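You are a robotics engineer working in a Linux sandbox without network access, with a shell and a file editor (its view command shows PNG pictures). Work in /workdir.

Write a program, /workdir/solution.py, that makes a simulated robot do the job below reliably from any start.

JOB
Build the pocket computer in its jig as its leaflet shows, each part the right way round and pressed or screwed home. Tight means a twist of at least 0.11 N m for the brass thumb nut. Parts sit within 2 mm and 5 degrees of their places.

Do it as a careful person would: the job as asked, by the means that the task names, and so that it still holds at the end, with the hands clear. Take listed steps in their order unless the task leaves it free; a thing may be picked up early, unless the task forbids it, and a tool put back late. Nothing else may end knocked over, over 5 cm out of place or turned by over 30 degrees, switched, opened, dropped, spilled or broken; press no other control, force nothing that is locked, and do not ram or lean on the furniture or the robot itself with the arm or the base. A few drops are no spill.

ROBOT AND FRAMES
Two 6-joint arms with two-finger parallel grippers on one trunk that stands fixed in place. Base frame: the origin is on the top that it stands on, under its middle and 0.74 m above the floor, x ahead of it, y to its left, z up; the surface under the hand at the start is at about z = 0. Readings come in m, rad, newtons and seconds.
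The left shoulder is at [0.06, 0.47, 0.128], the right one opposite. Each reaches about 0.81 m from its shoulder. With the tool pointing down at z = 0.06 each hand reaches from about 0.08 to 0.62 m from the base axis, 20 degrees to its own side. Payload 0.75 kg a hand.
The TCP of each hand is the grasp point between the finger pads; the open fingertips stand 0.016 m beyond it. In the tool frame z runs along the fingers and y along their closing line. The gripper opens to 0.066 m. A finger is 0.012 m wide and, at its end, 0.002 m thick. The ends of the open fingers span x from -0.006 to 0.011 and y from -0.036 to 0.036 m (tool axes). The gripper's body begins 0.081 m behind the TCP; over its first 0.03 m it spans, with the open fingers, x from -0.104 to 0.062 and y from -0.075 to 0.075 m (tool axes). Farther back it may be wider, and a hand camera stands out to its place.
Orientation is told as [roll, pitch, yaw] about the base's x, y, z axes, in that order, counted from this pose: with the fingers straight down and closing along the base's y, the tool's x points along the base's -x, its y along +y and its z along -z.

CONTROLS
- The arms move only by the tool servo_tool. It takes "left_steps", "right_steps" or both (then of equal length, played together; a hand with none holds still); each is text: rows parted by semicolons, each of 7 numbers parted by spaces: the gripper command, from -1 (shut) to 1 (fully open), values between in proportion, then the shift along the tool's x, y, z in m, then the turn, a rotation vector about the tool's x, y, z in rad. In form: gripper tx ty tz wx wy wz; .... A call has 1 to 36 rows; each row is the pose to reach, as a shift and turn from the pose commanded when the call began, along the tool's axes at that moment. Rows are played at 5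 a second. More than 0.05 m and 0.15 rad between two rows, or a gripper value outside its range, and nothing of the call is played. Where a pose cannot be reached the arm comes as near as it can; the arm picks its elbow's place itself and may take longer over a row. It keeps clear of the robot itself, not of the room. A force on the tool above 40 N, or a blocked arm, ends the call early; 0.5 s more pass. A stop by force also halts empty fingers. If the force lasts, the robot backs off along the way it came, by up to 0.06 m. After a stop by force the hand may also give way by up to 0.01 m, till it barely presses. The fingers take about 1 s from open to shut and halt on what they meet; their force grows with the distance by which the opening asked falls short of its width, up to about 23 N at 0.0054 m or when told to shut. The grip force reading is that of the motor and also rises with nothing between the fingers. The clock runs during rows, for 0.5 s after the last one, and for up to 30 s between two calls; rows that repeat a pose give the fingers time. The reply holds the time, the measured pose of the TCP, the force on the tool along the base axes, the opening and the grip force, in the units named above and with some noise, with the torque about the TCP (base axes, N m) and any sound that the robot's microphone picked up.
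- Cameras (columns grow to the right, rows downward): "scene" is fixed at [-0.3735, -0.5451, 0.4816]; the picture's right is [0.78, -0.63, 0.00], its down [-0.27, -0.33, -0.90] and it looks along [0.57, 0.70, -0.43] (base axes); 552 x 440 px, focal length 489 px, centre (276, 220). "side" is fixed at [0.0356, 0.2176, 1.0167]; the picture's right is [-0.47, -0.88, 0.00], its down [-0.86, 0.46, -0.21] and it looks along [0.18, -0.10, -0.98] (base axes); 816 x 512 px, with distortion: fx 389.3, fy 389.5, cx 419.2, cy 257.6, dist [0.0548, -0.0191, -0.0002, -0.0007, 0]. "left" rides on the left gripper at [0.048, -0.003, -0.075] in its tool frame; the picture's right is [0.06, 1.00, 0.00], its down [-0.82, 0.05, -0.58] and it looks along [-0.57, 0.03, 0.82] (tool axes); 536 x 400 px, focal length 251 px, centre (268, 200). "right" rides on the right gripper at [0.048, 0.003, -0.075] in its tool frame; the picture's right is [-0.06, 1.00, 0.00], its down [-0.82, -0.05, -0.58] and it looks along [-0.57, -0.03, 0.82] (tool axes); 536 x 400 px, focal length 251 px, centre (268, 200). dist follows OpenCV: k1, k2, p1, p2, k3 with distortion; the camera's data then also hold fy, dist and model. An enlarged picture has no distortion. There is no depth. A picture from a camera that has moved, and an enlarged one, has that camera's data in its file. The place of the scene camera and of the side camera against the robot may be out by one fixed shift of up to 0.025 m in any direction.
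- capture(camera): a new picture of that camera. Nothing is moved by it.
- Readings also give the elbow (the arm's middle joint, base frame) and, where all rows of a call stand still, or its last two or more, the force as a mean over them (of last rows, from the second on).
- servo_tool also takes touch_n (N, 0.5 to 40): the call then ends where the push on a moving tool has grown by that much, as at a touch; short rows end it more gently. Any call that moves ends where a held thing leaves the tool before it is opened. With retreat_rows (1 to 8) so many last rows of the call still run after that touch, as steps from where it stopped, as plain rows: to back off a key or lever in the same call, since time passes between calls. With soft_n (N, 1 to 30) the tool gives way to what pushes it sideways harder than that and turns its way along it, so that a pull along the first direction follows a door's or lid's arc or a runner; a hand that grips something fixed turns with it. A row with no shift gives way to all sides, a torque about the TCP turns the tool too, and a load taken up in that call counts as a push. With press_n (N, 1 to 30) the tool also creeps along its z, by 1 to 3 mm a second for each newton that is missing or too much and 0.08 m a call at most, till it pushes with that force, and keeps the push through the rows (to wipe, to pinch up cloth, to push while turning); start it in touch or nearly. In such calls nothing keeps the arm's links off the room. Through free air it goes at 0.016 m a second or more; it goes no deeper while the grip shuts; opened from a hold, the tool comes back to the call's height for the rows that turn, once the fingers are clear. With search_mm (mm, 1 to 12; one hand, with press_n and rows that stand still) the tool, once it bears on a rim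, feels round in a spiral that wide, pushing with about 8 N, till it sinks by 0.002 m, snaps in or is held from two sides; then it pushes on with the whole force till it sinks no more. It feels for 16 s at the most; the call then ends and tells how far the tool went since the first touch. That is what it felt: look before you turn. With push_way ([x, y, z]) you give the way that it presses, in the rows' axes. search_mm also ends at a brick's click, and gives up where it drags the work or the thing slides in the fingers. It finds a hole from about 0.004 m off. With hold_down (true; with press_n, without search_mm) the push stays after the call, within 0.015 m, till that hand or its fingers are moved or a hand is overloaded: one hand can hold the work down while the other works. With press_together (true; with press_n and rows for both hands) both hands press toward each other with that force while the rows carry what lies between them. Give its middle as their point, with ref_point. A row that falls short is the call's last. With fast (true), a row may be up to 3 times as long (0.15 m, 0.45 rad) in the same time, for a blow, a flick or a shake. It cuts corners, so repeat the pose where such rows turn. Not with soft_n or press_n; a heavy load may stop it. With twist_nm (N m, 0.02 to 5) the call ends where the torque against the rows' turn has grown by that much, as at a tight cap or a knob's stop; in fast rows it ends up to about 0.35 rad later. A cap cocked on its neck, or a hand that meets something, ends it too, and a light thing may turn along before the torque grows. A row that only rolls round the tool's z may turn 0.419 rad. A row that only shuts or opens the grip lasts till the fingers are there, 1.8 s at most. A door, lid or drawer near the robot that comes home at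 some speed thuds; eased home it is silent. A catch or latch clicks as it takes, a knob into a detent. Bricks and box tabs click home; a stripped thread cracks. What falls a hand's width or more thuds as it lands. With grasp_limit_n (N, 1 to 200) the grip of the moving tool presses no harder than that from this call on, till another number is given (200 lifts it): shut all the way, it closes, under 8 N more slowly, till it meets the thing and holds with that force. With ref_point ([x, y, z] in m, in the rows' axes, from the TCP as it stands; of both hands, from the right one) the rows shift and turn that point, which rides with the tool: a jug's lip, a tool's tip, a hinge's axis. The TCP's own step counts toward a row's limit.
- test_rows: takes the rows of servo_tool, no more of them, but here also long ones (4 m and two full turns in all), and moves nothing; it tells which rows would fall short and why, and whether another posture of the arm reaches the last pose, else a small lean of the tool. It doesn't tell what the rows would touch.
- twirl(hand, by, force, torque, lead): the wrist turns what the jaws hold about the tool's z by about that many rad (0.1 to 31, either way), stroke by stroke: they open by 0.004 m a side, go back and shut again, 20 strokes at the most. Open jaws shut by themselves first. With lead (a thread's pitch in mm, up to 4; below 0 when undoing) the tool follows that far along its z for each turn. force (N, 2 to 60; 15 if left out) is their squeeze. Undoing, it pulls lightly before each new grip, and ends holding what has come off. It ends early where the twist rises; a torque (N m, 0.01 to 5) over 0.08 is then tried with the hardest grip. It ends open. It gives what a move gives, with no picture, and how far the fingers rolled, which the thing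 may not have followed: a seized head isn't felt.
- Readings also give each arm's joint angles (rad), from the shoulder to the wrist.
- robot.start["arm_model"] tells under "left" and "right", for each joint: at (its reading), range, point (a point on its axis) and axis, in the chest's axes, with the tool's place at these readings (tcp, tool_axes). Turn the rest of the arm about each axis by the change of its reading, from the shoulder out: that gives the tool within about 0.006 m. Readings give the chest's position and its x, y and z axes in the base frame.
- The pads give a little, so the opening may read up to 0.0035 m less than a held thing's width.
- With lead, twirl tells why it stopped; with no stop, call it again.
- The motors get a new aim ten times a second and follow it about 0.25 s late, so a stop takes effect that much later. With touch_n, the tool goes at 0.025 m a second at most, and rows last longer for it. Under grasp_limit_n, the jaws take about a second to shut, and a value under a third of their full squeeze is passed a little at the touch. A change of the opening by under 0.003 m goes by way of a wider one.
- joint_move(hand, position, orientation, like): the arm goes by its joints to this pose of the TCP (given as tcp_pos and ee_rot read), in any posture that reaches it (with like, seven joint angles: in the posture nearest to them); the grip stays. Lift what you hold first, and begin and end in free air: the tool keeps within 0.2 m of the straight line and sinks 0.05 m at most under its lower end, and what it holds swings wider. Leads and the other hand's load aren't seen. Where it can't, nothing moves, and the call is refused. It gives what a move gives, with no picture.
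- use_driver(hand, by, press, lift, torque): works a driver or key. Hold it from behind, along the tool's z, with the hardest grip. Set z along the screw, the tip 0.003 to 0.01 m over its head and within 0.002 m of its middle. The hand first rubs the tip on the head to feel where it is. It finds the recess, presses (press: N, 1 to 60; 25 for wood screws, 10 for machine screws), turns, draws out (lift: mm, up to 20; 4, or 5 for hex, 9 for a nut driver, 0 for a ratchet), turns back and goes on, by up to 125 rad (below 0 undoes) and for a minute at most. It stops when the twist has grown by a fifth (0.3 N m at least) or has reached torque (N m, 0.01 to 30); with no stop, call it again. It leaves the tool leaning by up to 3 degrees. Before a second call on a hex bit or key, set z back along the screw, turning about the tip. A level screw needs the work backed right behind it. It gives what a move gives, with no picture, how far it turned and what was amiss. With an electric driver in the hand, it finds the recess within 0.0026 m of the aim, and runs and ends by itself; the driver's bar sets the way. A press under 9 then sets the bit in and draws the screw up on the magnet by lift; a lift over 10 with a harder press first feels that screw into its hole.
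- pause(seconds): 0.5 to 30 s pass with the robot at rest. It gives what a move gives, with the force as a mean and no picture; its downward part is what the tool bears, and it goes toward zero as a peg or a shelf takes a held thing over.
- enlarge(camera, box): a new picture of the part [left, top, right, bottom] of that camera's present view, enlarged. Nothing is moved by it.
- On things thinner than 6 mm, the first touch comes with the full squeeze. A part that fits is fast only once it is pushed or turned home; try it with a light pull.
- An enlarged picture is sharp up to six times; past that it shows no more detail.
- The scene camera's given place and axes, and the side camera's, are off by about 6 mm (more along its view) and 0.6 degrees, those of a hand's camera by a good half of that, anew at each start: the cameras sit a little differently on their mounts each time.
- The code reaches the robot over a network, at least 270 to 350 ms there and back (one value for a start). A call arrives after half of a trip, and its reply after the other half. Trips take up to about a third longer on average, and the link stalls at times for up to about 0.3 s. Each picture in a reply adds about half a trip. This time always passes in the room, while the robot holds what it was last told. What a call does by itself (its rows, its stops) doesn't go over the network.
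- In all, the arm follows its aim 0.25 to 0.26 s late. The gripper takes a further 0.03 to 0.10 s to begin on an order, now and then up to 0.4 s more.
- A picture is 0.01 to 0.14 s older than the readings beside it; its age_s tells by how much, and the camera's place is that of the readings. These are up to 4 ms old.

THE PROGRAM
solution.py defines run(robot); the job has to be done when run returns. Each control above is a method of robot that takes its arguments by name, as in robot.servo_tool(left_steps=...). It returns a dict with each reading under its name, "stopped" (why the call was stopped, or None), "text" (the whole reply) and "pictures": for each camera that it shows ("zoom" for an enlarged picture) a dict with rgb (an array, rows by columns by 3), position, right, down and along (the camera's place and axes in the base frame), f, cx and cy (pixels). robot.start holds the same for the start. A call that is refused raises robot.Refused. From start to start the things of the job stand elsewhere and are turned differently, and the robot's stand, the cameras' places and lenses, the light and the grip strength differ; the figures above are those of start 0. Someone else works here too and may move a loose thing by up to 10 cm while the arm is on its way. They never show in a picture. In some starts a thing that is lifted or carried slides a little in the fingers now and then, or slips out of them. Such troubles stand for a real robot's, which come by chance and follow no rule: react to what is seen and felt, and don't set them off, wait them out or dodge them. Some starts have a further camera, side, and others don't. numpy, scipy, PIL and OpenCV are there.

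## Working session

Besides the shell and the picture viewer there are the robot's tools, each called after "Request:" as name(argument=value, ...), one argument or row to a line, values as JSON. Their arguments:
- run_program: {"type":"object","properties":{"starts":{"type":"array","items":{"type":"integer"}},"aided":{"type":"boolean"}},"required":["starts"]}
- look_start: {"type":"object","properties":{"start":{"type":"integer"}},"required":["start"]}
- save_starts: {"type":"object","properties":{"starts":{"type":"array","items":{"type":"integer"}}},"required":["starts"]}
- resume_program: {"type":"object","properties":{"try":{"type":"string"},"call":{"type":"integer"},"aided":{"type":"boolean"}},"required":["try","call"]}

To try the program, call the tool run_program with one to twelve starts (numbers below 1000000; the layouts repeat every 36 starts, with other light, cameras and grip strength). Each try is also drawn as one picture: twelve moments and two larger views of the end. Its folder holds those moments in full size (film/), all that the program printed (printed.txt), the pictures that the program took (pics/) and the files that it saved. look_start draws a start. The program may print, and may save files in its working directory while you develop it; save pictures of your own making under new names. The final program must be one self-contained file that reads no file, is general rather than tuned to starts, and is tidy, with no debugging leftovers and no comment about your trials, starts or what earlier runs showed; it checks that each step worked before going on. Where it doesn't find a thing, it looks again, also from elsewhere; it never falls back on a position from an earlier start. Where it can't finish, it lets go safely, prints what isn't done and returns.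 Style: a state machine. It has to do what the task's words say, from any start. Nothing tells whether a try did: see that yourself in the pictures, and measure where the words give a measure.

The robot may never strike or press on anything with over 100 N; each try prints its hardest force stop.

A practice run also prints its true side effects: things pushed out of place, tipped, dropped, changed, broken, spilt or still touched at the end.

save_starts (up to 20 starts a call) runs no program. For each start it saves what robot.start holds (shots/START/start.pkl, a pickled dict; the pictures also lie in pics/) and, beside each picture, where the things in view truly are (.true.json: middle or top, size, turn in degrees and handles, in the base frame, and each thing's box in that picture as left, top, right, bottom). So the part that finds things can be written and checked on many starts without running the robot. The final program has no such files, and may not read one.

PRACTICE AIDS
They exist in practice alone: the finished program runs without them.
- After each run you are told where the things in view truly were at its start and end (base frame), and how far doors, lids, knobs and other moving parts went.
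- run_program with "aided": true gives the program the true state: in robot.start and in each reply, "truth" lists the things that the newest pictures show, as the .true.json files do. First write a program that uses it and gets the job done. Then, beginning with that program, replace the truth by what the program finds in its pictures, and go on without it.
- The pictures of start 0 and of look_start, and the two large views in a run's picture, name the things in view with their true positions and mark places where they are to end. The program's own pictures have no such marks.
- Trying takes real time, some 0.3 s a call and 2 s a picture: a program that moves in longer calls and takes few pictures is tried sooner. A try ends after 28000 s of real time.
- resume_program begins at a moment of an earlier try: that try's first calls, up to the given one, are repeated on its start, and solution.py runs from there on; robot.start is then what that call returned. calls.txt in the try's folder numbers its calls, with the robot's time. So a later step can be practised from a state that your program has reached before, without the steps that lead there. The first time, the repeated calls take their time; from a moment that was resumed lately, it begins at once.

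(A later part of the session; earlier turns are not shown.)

```bash
cd /workdir && cat dev/solids.py dev/models.py dev/parts.py
```

```text
from geom import *

# ---------------------------------------------------------------------------- solids

COLOURS = {
    "table": (180, 180, 180), "jig": (108, 107, 112), "black": (58, 56, 57), "glass": (30, 27, 27),
    "finger": (38, 37, 35), "green": (72, 100, 58), "pcb": (58, 122, 80), "blue": (48, 68, 128),
    "orange": (230, 115, 55), "red": (195, 50, 42), "purple": (115, 60, 160), "brass": (200, 150, 55),
    "copper": (200, 115, 60), "metal": (175, 170, 165), "cream": (220, 208, 180), "grille": (76, 73, 75),
    "paper": (215, 208, 195), "bore": (95, 68, 25),
}


class Solid:
    """A convex prism or frustum, given in mm. Edges of a plain solid are not used for fitting."""

    def __init__(self, lower, upper, colour, plain=False):
        self.material, self.colour, self.plain = colour, np.array(COLOURS[colour], float), plain
        lower, upper = np.array(lower, float) * MM, np.array(upper, float) * MM
        self.corners = np.vstack([lower, upper])
        lower_next, upper_next = np.roll(lower, -1, 0), np.roll(upper, -1, 0)
        sides = np.cross(upper_next - lower, upper - lower_next)
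        caps = [np.cross(ring, np.roll(ring, -1, 0)).sum(0) for ring in (lower, upper)]
        normals, anchors = np.vstack([sides, caps]), np.vstack([lower, lower[0], upper[0]])
        normals /= norm(normals, axis=1, keepdims=True)
        normals *= np.sign(((anchors - self.corners.mean(0)) * normals).sum(1))[:, None]
        self.normals, self.offsets = normals, (normals * anchors).sum(1)
        count = len(lower)
        sides = normals[:count]
        self.edges = np.stack([
            np.vstack([lower, upper, lower]), np.vstack([lower_next, upper_next, upper]), np.vstack([sides] * 3),
            np.vstack([np.tile(normals[-2], (count, 1)), np.tile(normals[-1], (count, 1)), np.roll(sides, 1, 0)]),
        ], 1)

    def moved(self, place):
        return Solid(*np.split(apply(place, self.corners) / MM, 2), self.material, self.plain)


def prism(outline, z0, z1, colour, plain=False):
    return Solid([(x, y, z0) for x, y in outline], [(x, y, z1) for x, y in outline], colour, plain)


def box(x, y, length, width, z0, z1, colour, radius=0.0, plain=False):
    angles = np.arange(4) * 30 * DEG if radius else [0.0]
    outline = [(x + sx * (length / 2 - radius) + radius * math.cos(a + k * 90 * DEG),
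                y + sy * (width / 2 - radius) + radius * math.sin(a + k * 90 * DEG))
               for k, (sx, sy) in enumerate([(1, 1), (-1, 1), (-1, -1), (1, -1)]) for a in angles]
    return prism(outline, z0, z1, colour, plain)


def circle(diameter):
    angles = np.arange(32) * math.pi / 16
    return np.c_[np.cos(angles), np.sin(angles)] * diameter / 2


def disc(x, y, diameter, z0, z1, colour, plain=False):
    return prism(circle(diameter) + (x, y), z0, z1, colour, plain)


def rod(x0, x1, z, diameter, colour):
    return Solid(*[[(x, a, z + b) for a, b in circle(diameter)] for x in (x0, x1)], colour)


class Shape:
    """Solids that move together."""

    def __init__(self, solids):
        self.solids = solids
        shown = [(index, solid) for index, solid in enumerate(solids) if not solid.plain]
        self.edges = np.concatenate([solid.edges for _, solid in shown])
        self.edge_owner = np.concatenate([[index] * len(solid.edges) for index, solid in shown])
        corners = np.vstack([solid.corners for solid in solids])
        self.low, self.high = corners.min(0), corners.max(0)
        self.middle = (self.low + self.high) / 2
        self.corners = np.array([(x, y, z) for x in (self.low[0], self.high[0])
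                                 for y in (self.low[1], self.high[1]) for z in (self.low[2], self.high[2])])

    def distance(self, points, enough=0.02):
        """About the least distance of points from the shape, up to `enough`."""
        points = points[(np.maximum(self.low - points, points - self.high) < enough).all(1)]
        if not len(points):
            return enough
        return min(enough, *((points @ solid.normals.T - solid.offsets).max(1).min() for solid in self.solids))


def rays_towards(corners, rays, among):
    """Those of the rays that may hit a body with these corners."""
    if corners[:, 2].max() < 0.005:
        return among[:0]
    if corners[:, 2].min() < 0.005:
        return among
    flat = corners[:, :2] / corners[:, 2:]
    (x0, y0), (x1, y1), (x, y) = flat.min(0), flat.max(0), rays[among, :2].T
    return among[(x > x0) & (x < x1) & (y > y0) & (y < y1)]


def cast(bodies, rays):
    """First hit of rays (x, y, 1) from a camera on bodies [(shape, pose in the camera's frame)].

    Gives its depth, the index of the body, that of the solid, and the shaded colour."""
    depth, body_hit, solid_hit = np.full(len(rays), np.inf), np.full(len(rays), -1), np.full(len(rays), -1)
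    colour = np.tile(np.array(COLOURS["table"], float), (len(rays), 1))
    for body, (shape, place) in enumerate(bodies):
        among = rays_towards(apply(place, shape.corners), rays, np.arange(len(rays)))
        origin, directions = inv(place)[:3, 3], rays @ place[:3, :3]
        for index, solid in enumerate(shape.solids if len(among) else ()):
            near = rays_towards(apply(place, solid.corners), rays, among)
            if not len(near):
                continue
            slope = directions[near] @ solid.normals.T + 1e-12
            reach = (solid.offsets - solid.normals @ origin) / slope
            entries = np.where(slope < 0, reach, -np.inf)
            entry, face = entries.max(1), entries.argmax(1)
            hit = (entry < np.where(slope > 0, reach, np.inf).min(1)) & (entry > 0) & (entry < depth[near])
            near = near[hit]
            depth[near], body_hit[near], solid_hit[near] = entry[hit], body, index
            colour[near] = solid.colour * (0.62 + 0.38 * solid.normals[face[hit], 2:])
    return depth, body_hit, solid_hit, colour
from solids import *

# ---------------------------------------------------------------------------- the kit
# Shapes are in mm with z = 0 at their foot. Seen as on the leaflet, x points right and y away.

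SIDES = (-1, 1)
QUADRANTS = ((1, 1), (-1, 1), (-1, -1), (1, -1))
STUDS = (-62, 48)


def jig_shape():
    """The jig with the back shell in it."""
    solids = [box(0, 0, 176, 154, 0, 5, "jig", 5), box(0, 0, 150, 128, 5, 8.9, "green", 2.5),
              box(0, -33, 116, 25, 8.9, 10.9, "black")]
    solids += [box(x, -33, 11.2, 14.4, 10.9, 11, "red") for x in (-8.5, 47.5)]
    for a in SIDES:
        solids += [box(99 * a, 0, 22, 24, 0, 3.8, "jig"), disc(100 * a, 0, 8.6, 3.8, 6.4, "metal", plain=True),
                   disc(50 * a, 48, 8, 8.9, 12.9, "green"), disc(50 * a, 12, 8, 8.9, 12.9, "green"),
                   disc(50 * a, 48, 3.6, 12.9, 20, "jig", plain=True)]
    for a, b in QUADRANTS:
        solids += [box(78.6 * a, 59.6 * b, 6, 22, 5, 7.9, "jig"), box(67.6 * a, 67.6 * b, 16, 6, 5, 7.9, "jig")]
        solids += [box(x * a, -33 + 11.15 * b, 5.8, 2.8, 10.9, 20.3, "black") for x in (10, 46)]
    for x in (-56, 0, 56):
        solids += [box(x, -33, 5, 13, 10.9, 23, "black", plain=True), box(x, -33, 1.9, 12.3, 23, 26.1, "metal")]
    for x in STUDS:
        solids += [disc(x, 0, 6, 8.9, 25, "green", plain=True), disc(x, 0, 5.1, 25, 39, "metal"),
                   Solid([(x + a, b, 39) for a, b in circle(5.1)], [(x + a, b, 41) for a, b in circle(3.1)], "metal")]
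    return Shape(solids)


def rack_shape():
    """The cell rack, in the jig's frame."""
    solids = [box(0, 130, 150, 34, 0, 4, "jig", 3), box(0, 130, 196, 24, 0, 3.8, "jig")]
    solids += [box(x * a, 130 + 10 * b, 4, 2, 4, 8, "jig") for x in (22, 58) for a, b in QUADRANTS]
    return Shape(solids + [disc(87 * a, 130, 8.6, 3.8, 6.4, "metal") for a in SIDES])


def board_shape():
    solids = [box(0, 0, 112, 50, 0, 2, "blue", 2), box(0, -22.5, 24, 5, 2, 9.1, "cream"),
              box(-53, -3, 4.1, 24.1, 2, 2.1, "orange")]
    for x, length in ((-28, 13.7), (0, 15.6), (28, 13.7)):
        solids += [box(x, 20.7, length, 9, 8.8, 9.1, "metal"), box(x, 20.7, length, 9, 2, 8.8, "grille", plain=True)]
    for a in SIDES:
        solids += [box(-28, -3 + 8.33 * a, 40.7, 2.05, 2, 4.7, "cream"), disc(50 * a, 18, 7.4, 2, 2.05, "brass"),
                   box(-28 + 19.33 * a, -3, 2.05, 14.6, 2, 4.7, "cream")]
    outer, inner = circle(21.2)[::2] + (30, -3), circle(17)[::2] + (30, -3)
    return Shape(solids + [prism([outer[k - 1], outer[k], inner[k], inner[k - 1]], 2, 5.5, "black") for k in range(16)])


def processor_shape():
    return Shape([box(0, 0, 44, 30, 3, 4.8, "pcb", 1.5), box(0, 0, 36, 14, 0, 3, "black", plain=True),
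                  box(0, 0, 24, 24, 4.8, 7, "pcb", plain=True), box(0, 0, 22, 22, 7, 8, "metal"),
                  box(-20, 0, 4.2, 24.1, 4.8, 4.9, "orange")])


def sink_shape():
    return Shape([box(0, 0, 28, 28, 0, 4, "copper")]
                 + [box(6.25 * a, 6.25 * b, 3, 3, 4, 10, "copper") for a in range(-2, 3) for b in range(-2, 3)])


def speaker_shape():
    return Shape([disc(0, 0, 28, 5, 12, "grille"), disc(0, 0, 16, 0, 5, "black")])


def cell_shape():
    return Shape([rod(-24.5, 15.2, 9, 18, "purple"), rod(15.2, 24, 9, 18, "red")])


def frame_shape():
    solids = [box(0, 0, 140.4, 16, 17.5, 23, "black"), box(68, 0, 12, 12.2, 23, 23.1, "orange")]
    for a in SIDES:
        solids += [box(0, 61.6 * a, 150, 4.8, 0, 23, "black"), box(72.6 * a, 0, 4.8, 118.4, 0, 23, "black")]
    return Shape(solids + [disc(x, 0, 5.9, 23, 23.05, "glass") for x in STUDS])


def nut_shape():
    return Shape([disc(0, 0, 15, 0, 11, "brass"), disc(0, 0, 5.55, 11, 11.05, "bore")])


def screen_shape():
    return Shape([box(0, 0, 150, 56, 4, 12, "green", 2.5), box(0, 0, 138, 44, 0, 4, "black", plain=True),
                  box(0, 2.1, 124.6, 42.1, 12, 12.1, "glass"), box(57.4, -23.6, 10.3, 3.4, 12, 12.1, "orange")])


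def keyboard_shape():
    solids = [box(0, 0, 150, 56, 4.8, 11, "green", 2.5), box(0, 0, 138, 44, 0, 4.8, "black", plain=True)]
    for row in range(4):
        for column in range(12):
            if (row, column) != (0, 6):
                extra = 11.12 * ((row, column) == (0, 5))
                x, y = 0.6 + (column - 5.5) * 11.12 + extra / 2, (row - 1.5) * 11.63
                rings = [[(x + a * (size + extra) / 2, y + b * size / 2, z) for a, b in QUADRANTS]
                         for size, z in ((9.15, 11), (8, 13))]
                solids.append(Solid(*rings, "orange" if (row, column) == (3, 0) else "cream"))
    return Shape(solids)


def leaflet_shape():
    """The leaning leaflet; its foot runs along x."""
    return Shape([Solid(*[[(210 * a, y + 2 * b + 2, z) for a, b in QUADRANTS] for y, z in ((0, 0), (153, 265))],
                        "paper")])


def finger_shape(opening):
    """Both fingers in the tool's frame."""
    solids = []
    for side in SIDES:
        def section(x0, x1, y0, y1, z):
            return [(x, side * (opening / MM / 2 + y), z) for x, y in ((x0, y0), (x1, y0), (x1, y1), (x0, y1))]
        middle = section(-11.1, 14.0, 2.6, 14.6, -12)
        solids += [Solid(section(-1.3, 8.7, -0.1, 1.65, 16), middle, "finger"),
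                   Solid(middle, section(-28, 23, 7, 37, -60), "finger", plain=True),
                   Solid(section(0, 27, 5, 36, -36), section(-20, 30, 7, 40, -70), "finger", plain=True)]
    return Shape(solids)
from bench import *

# ---------------------------------------------------------------------------- the parts and their seats


class Hold:
    """A way to hold a part: the tool's pose in the part's frame, and the width between the fingers."""

    def __init__(self, x, y, z, yaw, width, tilt, cost):
        rotation = turn((0, tilt * DEG, 0)) @ TOOL_DOWN
        self.tool = (flat_pose(x * MM, y * MM, (z + 5 * math.sin(abs(tilt) * DEG)) * MM, yaw * DEG)
                     @ pose(rotation, -rotation @ FINGERTIP))
        self.width, self.tilt, self.cost = width * MM, tilt, cost + (tilt / 12) ** 2


class Part(Thing):
    """A part to be built in.

    `seat` is its place in the jig and `clear` the height above that at which it is still free, in mm.
    Each grip is where the fingertips go on it, the yaw of the tool, the width there and a cost."""

    def __init__(self, name, shape, seat, clear, grips, period=2 * math.pi):
        super().__init__(name, shape, period)
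        self.seat, self.clear = flat_pose(*np.array(seat) * MM), clear * MM
        self.holds = [Hold(x, y, z, yaw + flip, width, tilt, cost) for x, y, z, yaw, width, cost in grips
                      for flip in (0, 180) for tilt in (0, 10, -10, 20, -20, 30, -30)]
        self.built_in, self.doubt = None, None
        self.play = (5, 5, 3), (0.7, 0.7, 4 if period > 0.5 else 0.01)

    def turns(self):
        """The turns that leave the part as it is."""
        return [flat_pose(0, 0, 0, yaw) for yaw in np.arange(0, 6.28, self.period)]


def kit():
    """The parts in the leaflet's order."""
    any_way = 15 * DEG
    cells = [Part("lithium cell", cell_shape(), (x, -33, 10.9), 15.5, [(0, 0, 3, 0, 18, 0)]) for x in (-28, 28)]
    for cell in cells:
        cell.play = (5, 5, 4), (0.01, 8, 5)
    return [
        Part("main board", board_shape(), (0, 30, 12.9), 7.5, [(0, 0, 0, 0, 50, 0)]),
        Part("processor module", processor_shape(), (-28, 27, 14.9), 3, [(0, 0, 1.5, 90, 44, 0)]),
        Part("copper heat sink", sink_shape(), (-28, 27, 22.9), 2, [(0, 0, 1, 0, 28, 0), (0, 0, 1, 90, 28, 0)], 90 * DEG),
        Part("round speaker", speaker_shape(), (30, 27, 14.9), 4, [(0, 0, 5, 90, 28, 0)], any_way),
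        *cells,
        Part("middle frame", frame_shape(), (0, 0, 8.9), 15, [(0, 0, 16, 0, 16, 0)]),
        *[Part("brass thumb nut", nut_shape(), (x, 0, 31.9), 9.5, [(0, 0, 2.5, 0, 15, 0)], any_way) for x in STUDS],
        Part("screen unit", screen_shape(), (0, 36, 27.9), 4.5, [(0, 0, 5, 0, 56, 0)]),
        Part("keyboard unit", keyboard_shape(), (0, -36, 27.1), 5, [(0, 0, 5.5, 0, 56, 0)]),
    ]
```

```bash
cd /workdir && cat dev/vision.py dev/finder.py dev/bench.py
```

```text
from solids import *

# ---------------------------------------------------------------------------- pictures and model fitting

OPPONENT = np.array([[0.333, 0.333, 0.333], [0.8, -0.8, 0.0], [0.4, 0.4, -0.8]], np.float32)


def sample(image, points):
    """Interpolated image values at points [..., (column, row)]."""
    grid = points.reshape(len(points), -1, 2).astype(np.float32)
    values = cv2.remap(image, grid[..., 0], grid[..., 1], cv2.INTER_LINEAR, borderMode=cv2.BORDER_REPLICATE)
    return values.reshape(*points.shape[:-1], -1)


def table_colour(rgb):
    """The colour of the bench top, which is the commonest light grey in a picture."""
    pixels = cv2.resize(rgb, None, fx=0.25, fy=0.25, interpolation=cv2.INTER_AREA).reshape(-1, 3).astype(float)
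    grey = pixels[(np.ptp(pixels, axis=1) < 0.25 * pixels.max(1))
                  & (pixels.mean(1) > 0.7 * np.percentile(pixels.mean(1), 85))]
    return np.median(grey if len(grey) > 50 else pixels, 0)


class View:
    """A picture, balanced so that the bench top has a standard grey."""

    def __init__(self, picture, white):
        self.rgb = picture["rgb"].astype(np.float32) * (np.array(COLOURS["table"]) / white).astype(np.float32)
        self.image = self.rgb @ OPPONENT.T
        self.f, self.centre = picture["f"], np.array([picture["cx"], picture["cy"]]) - 0.5
        self.size = np.array(self.rgb.shape[1::-1])

    def project(self, points):
        return points[..., :2] / np.maximum(points[..., 2:], 0.005) * self.f + self.centre

    def rays(self, pixels):
        return np.c_[(pixels - self.centre) / self.f, np.ones(len(pixels))]

    def shows(self, pixels, margin=3):
        return ((pixels > margin) & (pixels < self.size - 1 - margin)).all(-1)


class Outline:
    """Points on those edges of a shape that a view should show, each with its expected contrast."""

    def __init__(self, view, shape, place, others, spacing=4.0, most=900):
        self.view = view
        start, end, face_a, face_b = shape.edges.transpose(1, 0, 2)
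        sight = inv(place)[:3, 3] - start
        front_a, front_b = (face_a * sight).sum(1) > 0, (face_b * sight).sum(1) > 0
        crease = (face_a * face_b).sum(1) < 0.8
        length = norm(view.project(apply(place, start)) - view.project(apply(place, end)), axis=1)
        length = np.minimum(length, 1500) * ((front_a != front_b) | (front_a & crease))
        total = np.r_[0, np.cumsum(length)]
        along = np.arange(spacing / 2, total[-1], spacing)
        edge = np.searchsorted(total, along, "right") - 1
        points = start[edge] + (end - start)[edge] * ((along - total[edge]) / length[edge])[:, None]
        seen = apply(place, points)
        keep = np.flatnonzero(view.shows(view.project(seen)) & (seen[:, 2] > 0.02))
        keep = keep[np.unique(np.linspace(0, len(keep) - 1, min(len(keep), 2 * most)).astype(int))]
        edge, points, seen = edge[keep], points[keep], seen[keep]
        pixels = view.project(seen)
        tangent = view.project(apply(place, points + 0.01 * (end - start)[edge])) - pixels
        normals = tangent[:, ::-1] * (1, -1) / (norm(tangent, axis=1, keepdims=True) + 1e-12)
        rays = view.rays(np.vstack([pixels + k * normals for k in (-0.3, 0.3, -2.0, 2.0)]))
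        depth, body, solid, colour = (a.reshape(4, len(points), *a.shape[1:])
                                      for a in cast([(shape, place)] + others, rays))
        own = ((body[:2] == 0) & (solid[:2] == shape.edge_owner[edge])).any(0)
        open_sight = (depth[:2] > seen[:, 2] - 1.2 * MM).all(0)
        contrast = (colour[1] - colour[0]) @ OPPONENT.T
        strength = norm(contrast, axis=1)
        uncrowded = (norm(colour[2:] - colour[:2], axis=2) < 0.35 * strength + 6).all(0)
        keep = own & open_sight & uncrowded & (strength > 12)
        self.points, self.normals, self.edge = points[keep], normals[keep], edge[keep]
        self.contrast = contrast[keep] / strength[keep, None]
        self.strength = strength[keep]

    def jacobian(self, place):
        """Pixels that each point moves along its normal for a small step of the shape."""
        seen = apply(place, self.points)
        gradient = np.c_[self.normals, -(self.normals * seen[:, :2]).sum(1) / seen[:, 2]] * self.view.f / seen[:, 2:]
        gradient = gradient @ place[:3, :3]
        return np.c_[gradient, np.cross(self.points, gradient)]

    def responses(self, place, reach):
        """How well the picture shows each edge at every half pixel up to `reach` pixels off, from 0 to 1."""
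        offsets = np.arange(-2 * reach - 2, 2 * reach + 3) / 2
        pixels = self.view.project(apply(place, self.points))[:, None] + self.normals[:, None] * offsets[:, None]
        tangent = (self.normals[:, ::-1] * (1, -1))[:, None]
        profile = sum(sample(self.view.image, pixels + k * tangent) for k in (-1, 0, 1)) / 3
        change = profile[:, 4:] + profile[:, 3:-1] - profile[:, 1:-3] - profile[:, :-4]
        size = norm(change, axis=2)
        match = np.maximum((change * self.contrast[:, None]).sum(2), 0) ** 2 / (size + 1e-6)
        return match / (match + 8 + 0.25 * self.strength[:, None])

    def offsets(self, place, reach):
        """Offset to the likeliest edge for each point, in pixels, and the trust in it."""
        response = self.responses(place, reach + 1)
        left, middle, right = response[:, :-2], response[:, 1:-1], response[:, 2:]
        where = (np.arange(middle.shape[1]) - middle.shape[1] // 2) / 2
        peaks = middle * ((middle >= left) & (middle > right))
        best = np.arange(len(peaks)), (peaks * np.exp(-(where / reach) ** 2)).argmax(1)
        bend = np.minimum(left[best] - 2 * middle[best] + right[best], -1e-6)
        fine = np.clip((left[best] - right[best]) / (4 * bend), -0.25, 0.25)
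        return where[best[1]] + fine, np.clip(peaks[best] * 2.5 - 0.4, 0, 1)


class Fit:
    """A fitted pose, its covariance, the share of the edges that were found there, and their number."""

    def __init__(self, place, covariance, support, count):
        self.place, self.covariance, self.support, self.count = place, covariance, support, count


def search(view, shape, place, covariance, others):
    """The pose within the given uncertainty at which the most edges show."""
    random = np.random.default_rng(0)
    root = np.linalg.cholesky(covariance + 1e-14 * np.eye(6))
    best, width = np.zeros(6), 1.0
    for _ in range(4):
        current = place @ step_pose(root @ best)
        outline = Outline(view, shape, current, others, 3.0, 350)
        if len(outline.points) < 12:
            break
        jacobian = outline.jacobian(current) @ root
        scatter = np.sqrt((jacobian ** 2).sum(1).mean()) * width
        reach = int(min(3 * scatter + 3, 70))
        response = outline.responses(current, reach).astype(np.float32)
        rows = np.arange(len(response))
        seeds, local = np.zeros((1, 6)), width
        for _ in range(4):
            blur = max(scatter * local / width * 0.25, 0.5)
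            smooth = cv2.dilate(response, np.ones((1, 2 * int(blur) + 1), np.uint8))
            smooth = cv2.GaussianBlur(smooth, (6 * int(blur + 1) * 2 + 1, 1), 2 * blur)
            trials = seeds[random.integers(len(seeds), size=1200)] + random.normal(size=(1200, 6)) * local
            trials[:len(seeds)] = seeds
            columns = np.clip(np.rint(2 * (trials @ jacobian.T + reach)).astype(int), 0, 4 * reach)
            scores = smooth[rows, columns].mean(1) - 0.002 * ((trials + best) ** 2).sum(1)
            seeds, local = trials[np.argsort(-scores)[:20]], local * 0.45
        best, width = best + seeds[0], width * 0.55
        if scatter < 4:
            break
    return place @ step_pose(root @ best)


def refine(views, shape, start, prior, covariance, others):
    """Least-squares fit of a shape's edges in views taken from one place, held by a prior pose."""
    place, prior_weight = start, inv(covariance)
    normal, support, count = prior_weight, 0.0, 0
    for reach, tolerance in ((4, 2.0), (3, 1.0), (2, 0.6)):
        outlines = [o for o in (Outline(view, shape, place, others) for view in views) if len(o.points) > 3]
        if not outlines:
            break
        scales = [math.sqrt(o.view.f / views[0].f) for o in outlines]
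        found = [o.offsets(place, math.ceil(reach * scale)) for o, scale in zip(outlines, scales)]
        offset = np.concatenate([f[0] / scale for f, scale in zip(found, scales)])
        trust = np.concatenate([f[1] for f in found])
        jacobian = np.vstack([o.jacobian(place) / scale for o, scale in zip(outlines, scales)])
        away, step = pose_step(inv(prior) @ place), np.zeros(6)
        for _ in range(8):
            miss = offset - jacobian @ step
            weight = trust / (1 + (miss / tolerance) ** 2) ** 2
            normal = jacobian.T @ (jacobian * weight[:, None]) + prior_weight
            step = np.linalg.solve(normal, jacobian.T @ (weight * offset) - prior_weight @ away)
        place = place @ step_pose(step)
        support, count = float(np.mean((trust > 0.2) & (abs(miss) < 0.9))), len(miss)
    return Fit(place, inv(normal), support, count)


def fit(views, shape, prior, covariance, others=()):
    others = list(others)
    return refine(views, shape, search(views[0], shape, prior, covariance, others), prior, covariance, others)
from arm import *

# ---------------------------------------------------------------------------- finding things


def shades(rgb):
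    """Logarithmic brightness and two measures of hue."""
    opponent = rgb @ OPPONENT.T
    return np.concatenate([np.log(opponent[..., :1] + 20), opponent[..., 1:] / (opponent[..., :1] + 25)], -1)


def resemblance(shade, material):
    """How much shades look like a material, from 0 to 1."""
    expected = shades(np.array(COLOURS[material], np.float32))
    saturation = norm(expected[1:])
    along = expected[1:] / saturation if saturation > 0.01 else np.array([1, 0], np.float32)
    brighter, hue = shade[..., 0] - expected[0], shade[..., 1:] - expected[1:]
    distance = ((brighter / 0.33) ** 2 + (hue @ along / (0.07 + 0.35 * saturation)) ** 2
                + (hue @ (along[::-1] * (1, -1)) / (0.07 + 0.15 * saturation)) ** 2)
    return (1 / (1 + (distance / 4) ** 2)).astype(np.float32)


class Pattern:
    """A shape as seen from above, for finding it in a picture that is mapped onto the bench."""

    def __init__(self, shape, period):
        self.radius = norm(shape.corners[:, :2], axis=1).max()
        self.cell = np.clip(self.radius / 14, 1.3 * MM, 3 * MM)
        self.half = int((self.radius + 0.012) / self.cell) + 1
        axis = np.arange(-self.half, self.half + 1) * self.cell
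        x, y = np.meshgrid(axis, axis)
        depth, _, solid, _ = cast([(shape, pose(np.diag([1.0, -1, -1]), (0, 0, 5)))],
                                  np.c_[x.ravel() / 5, -y.ravel() / 5, np.ones(x.size)])
        self.height = np.median(5 - depth[solid >= 0])
        material = np.array([s.material for s in shape.solids] + ["table"])[solid].reshape(x.shape)
        gap = cv2.distanceTransform((material == "table").astype(np.uint8), cv2.DIST_L2, 3) * self.cell
        masks = {name: material == name for name in set(material.ravel()) - {"table"}}
        self.materials = sorted(masks, key=lambda name: -masks[name].sum())[:3]
        shares = np.array([masks[name].sum() for name in self.materials]) ** 0.5
        layers = [masks[name] / masks[name].sum() * 0.65 * share / shares.sum()
                  for name, share in zip(self.materials, shares)]
        rim = (gap > 0.002 + 0.15 * self.height) & (gap < 0.008 + 0.3 * self.height)
        self.materials.append("table")
        self.layers = np.dstack(layers + [0.35 * rim / rim.sum()]).astype(np.float32)
        count = max(1, int(period * self.radius / (2.5 * self.cell)))
        self.yaws = np.arange(count) * period / count

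    def matches(self, view, hidden, low, high, count):
        """The best poses on the bench between two corners."""
        x, y = np.meshgrid(*[np.arange(a - self.half * self.cell, b + self.half * self.cell, self.cell)
                             for a, b in zip(low, high)])
        pixels = view.project(apply(inv(view.place), np.dstack([x, y, np.full_like(x, self.height)])))
        seen = view.shows(pixels, 0) & (sample(hidden, pixels / 4)[..., 0] < 0.5)
        if seen.sum() < 50:
            return []
        left, top, width, height = cv2.boundingRect(seen.astype(np.uint8))
        crop = np.s_[max(top - self.half, 0):top + height + self.half, max(left - self.half, 0):left + width + self.half]
        x, y, pixels, seen = x[crop], y[crop], pixels[crop], seen[crop]
        if min(x.shape) <= 2 * self.half:
            return []
        shade = shades(sample(view.rgb, pixels))
        maps = np.dstack([np.where(seen, resemblance(shade, name), np.float32(0.35)) for name in self.materials])
        scores = np.array([cv2.matchTemplate(maps, cv2.warpAffine(
            self.layers, cv2.getRotationMatrix2D((self.half, self.half), -yaw / DEG, 1), self.layers.shape[:2]),
            cv2.TM_CCORR) for yaw in self.yaws])
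        best, found = scores.max(0), []
        while len(found) < count and best.max() > 0.5:
            row, column = np.unravel_index(best.argmax(), best.shape)
            middle = row + self.half, column + self.half
            found.append((best.max(), flat_pose(x[middle], y[middle], 0, self.yaws[scores[:, row, column].argmax()])))
            cv2.circle(best, (int(column), int(row)), int(0.7 * self.radius / self.cell), 0, -1)
        return found


def hidden_pixels(view, bodies):
    """Where bodies cover the picture, at a quarter of its size."""
    columns, rows = np.meshgrid(*[np.arange(0, size, 4) for size in view.size])
    covered = cast(bodies, view.rays(np.c_[columns.ravel(), rows.ravel()]))[1] >= 0
    return covered.reshape(rows.shape).astype(np.float32)


def likeness(view, shape, place, others):
    """How well the picture has the shape's colours, and what share of the shape is in sight."""
    outline = view.project(apply(place, shape.corners))
    low, high = np.maximum(outline.min(0), -view.size), np.minimum(outline.max(0), 2 * view.size)
    step = max(math.sqrt(max(np.prod(high - low), 1) / 4000), 0.7)
    pixels = np.dstack(np.meshgrid(*[np.arange(a, b, step) for a, b in zip(low, high)])).reshape(-1, 2)
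    depth, _, solid, _ = cast([(shape, place)], view.rays(pixels))
    shown = np.flatnonzero((solid >= 0) & view.shows(pixels, 0))
    shown = shown[cast(others, view.rays(pixels[shown]))[0] > depth[shown]]
    if len(shown) < 10:
        return 0.0, 0.0
    shade = shades(sample(view.rgb, pixels[shown]))
    material = np.array([s.material for s in shape.solids])[solid[shown]]
    names, counts = np.unique(material, return_counts=True)
    means = [resemblance(shade[material == name], name).mean() + 0.1 for name in names]
    weights = counts ** 0.5 * np.minimum(counts * step ** 2 / 60, 1)
    return math.exp(np.average(np.log(means), weights=weights)) - 0.1, len(shown) / (solid >= 0).sum()


def facing(view, shape, place, others):
    """From 1 where a shape's orange or red mark shows on the expected side, to -1 where it shows on the other."""
    marks = [solid for solid in shape.solids if solid.material in ("orange", "red")]
    if not marks:
        return 1.0
    middle = np.r_[marks[0].corners.mean(0)[:2], marks[0].corners[:, 2].max()]
    patch = middle + np.array([(x, y, 0) for x in range(-3, 4) for y in range(-3, 4)]) * MM
    votes = []
    for side in (1, -1):
        points = apply(place, patch * (side, side, 1))
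        pixels = view.project(points)
        if view.shows(pixels).all() and (cast(others, view.rays(pixels))[0] > points[:, 2]).all():
            rgb = sample(view.rgb, pixels)
            redness = np.percentile((rgb[:, 0] - rgb[:, 2]) / (rgb.mean(1) + 25), 85)
            votes.append(side * np.clip((redness - 0.42) / 0.12, -1, 1))
    return np.mean(votes) if votes else 0.0
from finder import *

# ---------------------------------------------------------------------------- the bench

HAND_SPHERES = np.array([(0, y, -88, 30) for y in (-55, -27, 0, 27, 55)] + [
    (48, 0, -82, 18), (-80, 0, -108, 32), (-45, 0, -112, 26), (0, 0, -135, 35), (0, 0, -185, 40)]) * MM
FINGER_SPHERES = np.array([(2, 18, -48, 26), (3, 9, -14, 15), (4, 3, 9, 7)]) * MM
MAST = [((0, 0, 0), (0, 0, 0.02), 0.044), ((0, 0, 0.02), (0, 0, 0.07), 0.034), ((0, 0, 0.08), (-0.17, 0, 0.55), 0.021)]
SIGHT_LINE = np.array([-0.24, 0.0, 0.97])       # in the tool's frame: the camera's clear view past the fingers
ARM_ERRORS = np.r_[np.array([1.8, 0.5, 0.5, 3.5, 2.5, 2.0]) * DEG, [4 * MM] * 3, [0.3 * DEG] * 3, [2 * MM] * 3]


class Setback(Exception):
    """A step did not go as planned."""


def upright(x, y, z, yaw=0.0):
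    """The tool's pose with the fingers straight down."""
    return flat_pose(x, y, z, yaw) @ pose(TOOL_DOWN)


def raised(place, height):
    return pose(None, UP * height) @ place


def camera_doubt(place, shift_mm, turn_deg):
    """Covariance of a thing's pose in a camera's frame that comes from not knowing the camera's pose."""
    carry = adjoint(inv(place))
    return carry @ spread(shift_mm, turn_deg) @ carry.T


def segment_distance(points, start, end):
    start, way = np.array(start), np.subtract(end, start)
    return norm(points - start - np.clip((points - start) @ way / (way @ way), 0, 1)[:, None] * way, axis=1)


class Thing:
    """Something on the bench; `period` is the turn after which it looks the same."""

    def __init__(self, name, shape, period=2 * math.pi):
        self.name, self.shape, self.period = name, shape, period
        self.pattern = Pattern(shape, period)
        self.place = None


class Bench:
    """What is known of the workplace, and safe motion and seeing within it."""

    def __init__(self, robot):
        self.arms = [Arm(robot, "left"), Arm(robot, "right")]
        self.jig, self.leaflet = Thing("jig", jig_shape()), Thing("leaflet", leaflet_shape())
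        self.sightings, self.finger_fits = [], []

    # -- moving safely

    def clearance(self, arm, posture, opening=OPEN, load=None, floor=-1.0):
        """The least distance of a hand and the points that it carries from anything tall."""
        tool, joints, _ = arm.chain.forward(posture + arm.errors[:6])
        fingers = FINGER_SPHERES + (0, opening / 2, 0, 0)
        spheres = np.vstack([HAND_SPHERES, fingers, fingers * (1, -1, 1, 1)])
        if load is not None:
            spheres = np.vstack([spheres, np.c_[load, np.zeros(len(load))]])
        centres, foot = apply(tool, spheres[:, :3]), joints[1] * (1, 1, 0)
        rods = MAST + [(foot, joints[1], 0.06), (joints[1], joints[2], 0.03)]
        gaps = [segment_distance(centres, start, end) - radius for start, end, radius in rods]
        gaps.append(centres[:, 2] - floor)
        if self.leaflet.place is None:
            gaps.append(np.maximum((0.44 - centres[:, 0]) * 0.866 + centres[:, 2] * 0.5, centres[:, 2] - 0.27))
        else:
            x, y, z = apply(inv(self.leaflet.place), centres).T
            gaps.append(norm(np.maximum([z * 0.5 - y * 0.866, abs(x) - 0.21, z - 0.265, y - 0.2], 0), axis=0))
        return (np.min(gaps, 0) - spheres[:, 3]).min()

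    def route(self, arm, goal, load=None):
        """Postures that lead to a goal over the parts and clear of the mast and the leaflet."""
        start = arm.posture
        height = max(arm.tool()[2, 3], arm.tool(goal)[2, 3], 0.12)
        hub = arm.solve(upright(0.25, 0.22 * arm.side, min(height, 0.24)))
        routes = [[goal], [np.r_[start[:5], goal[5]], goal], [np.r_[goal[:5], start[5]], goal],
                  [np.r_[hub[:5], (start[5] + goal[5]) / 2], goal],
                  [np.r_[hub[:5], start[5]], np.r_[hub[:5], goal[5]], goal]]

        def room(postures):
            return min(self.clearance(arm, posture, arm.opening, load, 0.035) for posture in postures)

        enough = min(0.02, room([start, goal]) - 0.002)
        return max(routes, key=lambda way: min(enough, room(np.vstack(
            [np.linspace(a, b, 14) for a, b in zip([start] + way, way)]))))

    def travel(self, arm, goal, load=None):
        """Takes a hand to a posture, after moving the other one out of its way."""
        other = self.arms[arm is self.arms[0]]
        if other.tool()[1, 3] * other.side < 0.34 and not self.parking(arm, goal):
            self.park(other)
        if not arm.glide(self.route(arm, goal, load)):
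            raise Setback(f"the {arm.hand} arm was stopped on its way")

    def parking(self, arm, goal):
        return arm.tool(goal)[1, 3] * arm.side > 0.34 and arm.tool(goal)[2, 3] > 0.19

    def park(self, arm):
        goal = arm.solve(upright(0.26, 0.38 * arm.side, 0.2))
        self.travel(arm, goal)

    def viewpoint(self, arm, point, distance, yaw=0.0):
        """A posture from which the camera has a clear view of a point, as nearly from above as it can."""
        outward = point[:2] - arm.chain.points[0, :2]
        axis = np.r_[outward[1], -outward[0], 0] / norm(outward)
        for lean in (0, 12, 24, 36, 48):
            for swing in (0, 30, -30, 60, -60, 90, -90, 135, -135, 180):
                rotation = turn(axis * lean * DEG) @ upright(0, 0, 0, yaw + swing * DEG)[:3, :3]
                posture = arm.solve(pose(rotation, point - rotation @ (arm.mount()[:3, 3] + SIGHT_LINE * distance)))
                if posture is not None and self.clearance(arm, posture, floor=0.035) > 0.02:
                    return posture
        return None

    def look_at(self, arm, point, distance, yaw=0.0):
        posture = self.viewpoint(arm, np.array(point, float), distance, yaw)
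        if posture is None:
            return None
        self.travel(arm, posture)
        return arm.look()

    # -- calibration

    def sight_jig(self, arm, view):
        """Fits the jig in a picture and improves the arm's calibration with it. False if it is not there."""
        shape = self.jig.shape
        if any(sighting[0] is arm for sighting in self.sightings):
            guesses = [self.jig.place]
        else:
            matches = self.jig.pattern.matches(view, hidden_pixels(view, [view.fingers]), (0.1, -0.25), (0.4, 0.25), 3)
            guesses = [place @ flat_pose(0, 0, 0, yaw) for _, place in matches for yaw in (0, math.pi)]
        priors = [inv(view.place) @ guess for guess in guesses]
        fits = [fit([view], shape, prior, camera_doubt(prior, 3, 1) + spread((5, 5, 12), 3), [view.fingers])
                for prior in priors]
        best = max(fits, key=lambda found: found.support, default=None)
        if best is None or best.support < 0.72 or best.count < 120:
            return False
        if self.jig.place is None:
            seen = view.place @ best.place
            self.jig.place = flat_pose(*seen[:2, 3], 0, yaw_of(seen))
        self.sightings.append((arm, view.posture, best))
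        self.calibrate()
        return True

    def sight_fingers(self, arm, view):
        """Fits the fingertips in a picture, which tells where the camera sits on the hand."""
        shape, place = view.fingers
        found = fit([view], shape, place, spread(3.5, 0.15))
        if found.support > 0.6:
            self.finger_fits.append((arm, found))

    def calibrate(self):
        """Solves for the errors of both arms and the jig's place from all sightings."""
        prior = np.r_[ARM_ERRORS, ARM_ERRORS, 1, 1, 1] ** -2.0
        for _ in range(4):
            normal = np.diag(prior)
            pull = -prior * np.r_[self.arms[0].errors, self.arms[1].errors, 0, 0, 0]
            terms = []
            for arm, posture, found in self.sightings:
                _, points, axes = arm.chain.forward(posture + arm.errors[:6])
                tool, to_jig = arm.tool(posture), adjoint(inv(self.jig.place))
                twists = np.c_[np.cross(points + arm.errors[12:], axes), axes].T
                effect = -to_jig @ np.c_[twists, adjoint(tool), np.eye(6, 3)]
                terms.append((arm, effect, np.eye(6)[:, [0, 1, 5]],
                              pose_step(inv(self.jig.place) @ tool @ arm.mount() @ found.place),
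                              4 * found.covariance + camera_doubt(found.place, 0.3, 0.08)))
            for arm, found in self.finger_fits:
                terms.append((arm, -np.eye(6, 15, 6), np.zeros((6, 3)), pose_step(arm.mount() @ found.place),
                              4 * found.covariance + spread(0.1, (1, 1, 0.1))))
            for arm, effect, jig_effect, miss, covariance in terms:
                jacobian = np.c_[effect * (arm is self.arms[0]), effect * (arm is self.arms[1]), jig_effect]
                normal += jacobian.T @ inv(covariance) @ jacobian
                pull += jacobian.T @ inv(covariance) @ miss
            change = np.linalg.solve(normal, pull)
            for arm, part in zip(self.arms, (change[:15], change[15:30])):
                arm.errors += part
            self.jig.place = self.jig.place @ flat_pose(change[30], change[31], 0, change[32])
        self.misses = [term[3] for term in terms]

    def learn_arm(self, arm):
        """Calibrates an arm by looking at the jig from several sides."""
        first = (0.24, 0.04, 0) if self.jig.place is None else self.jig.place[:3, 3]
        for point in (first, (0.2, 0.12, 0), (0.2, -0.12, 0), (0.3, 0.0, 0)):
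            view = self.look_at(arm, point, 0.33)
            if view is not None:
                self.sight_fingers(arm, view)
                view.fingers = (view.fingers[0], inv(arm.mount()))
                if self.sight_jig(arm, view):
                    break
        else:
            raise Setback("the jig was not found")
        seen = 0
        for shift, distance, yaw in ((0.12, 0.3, 0), (0.0, 0.21, 80), (0.09, 0.22, 10), (-0.03, 0.2, -80), (0, 0.2, 0)):
            view = self.look_at(arm, self.jig.place[:3, 3] + (0, shift * arm.side, 0), distance, yaw * DEG)
            if view is not None:
                self.sight_fingers(arm, view)
                seen += self.sight_jig(arm, view)
        if seen < 3:
            raise Setback(f"the {arm.hand} camera could not make out the jig")

    def survey(self, arm):
        """Pictures of an arm's half of the bench."""
        points = [(x, 0.22 * arm.side, 0) for x in (0.0, 0.11, 0.22, 0.33, 0.44, 0.55)]
        return [view for view in (self.look_at(arm, point, 0.34) for point in points) if view is not None]
```

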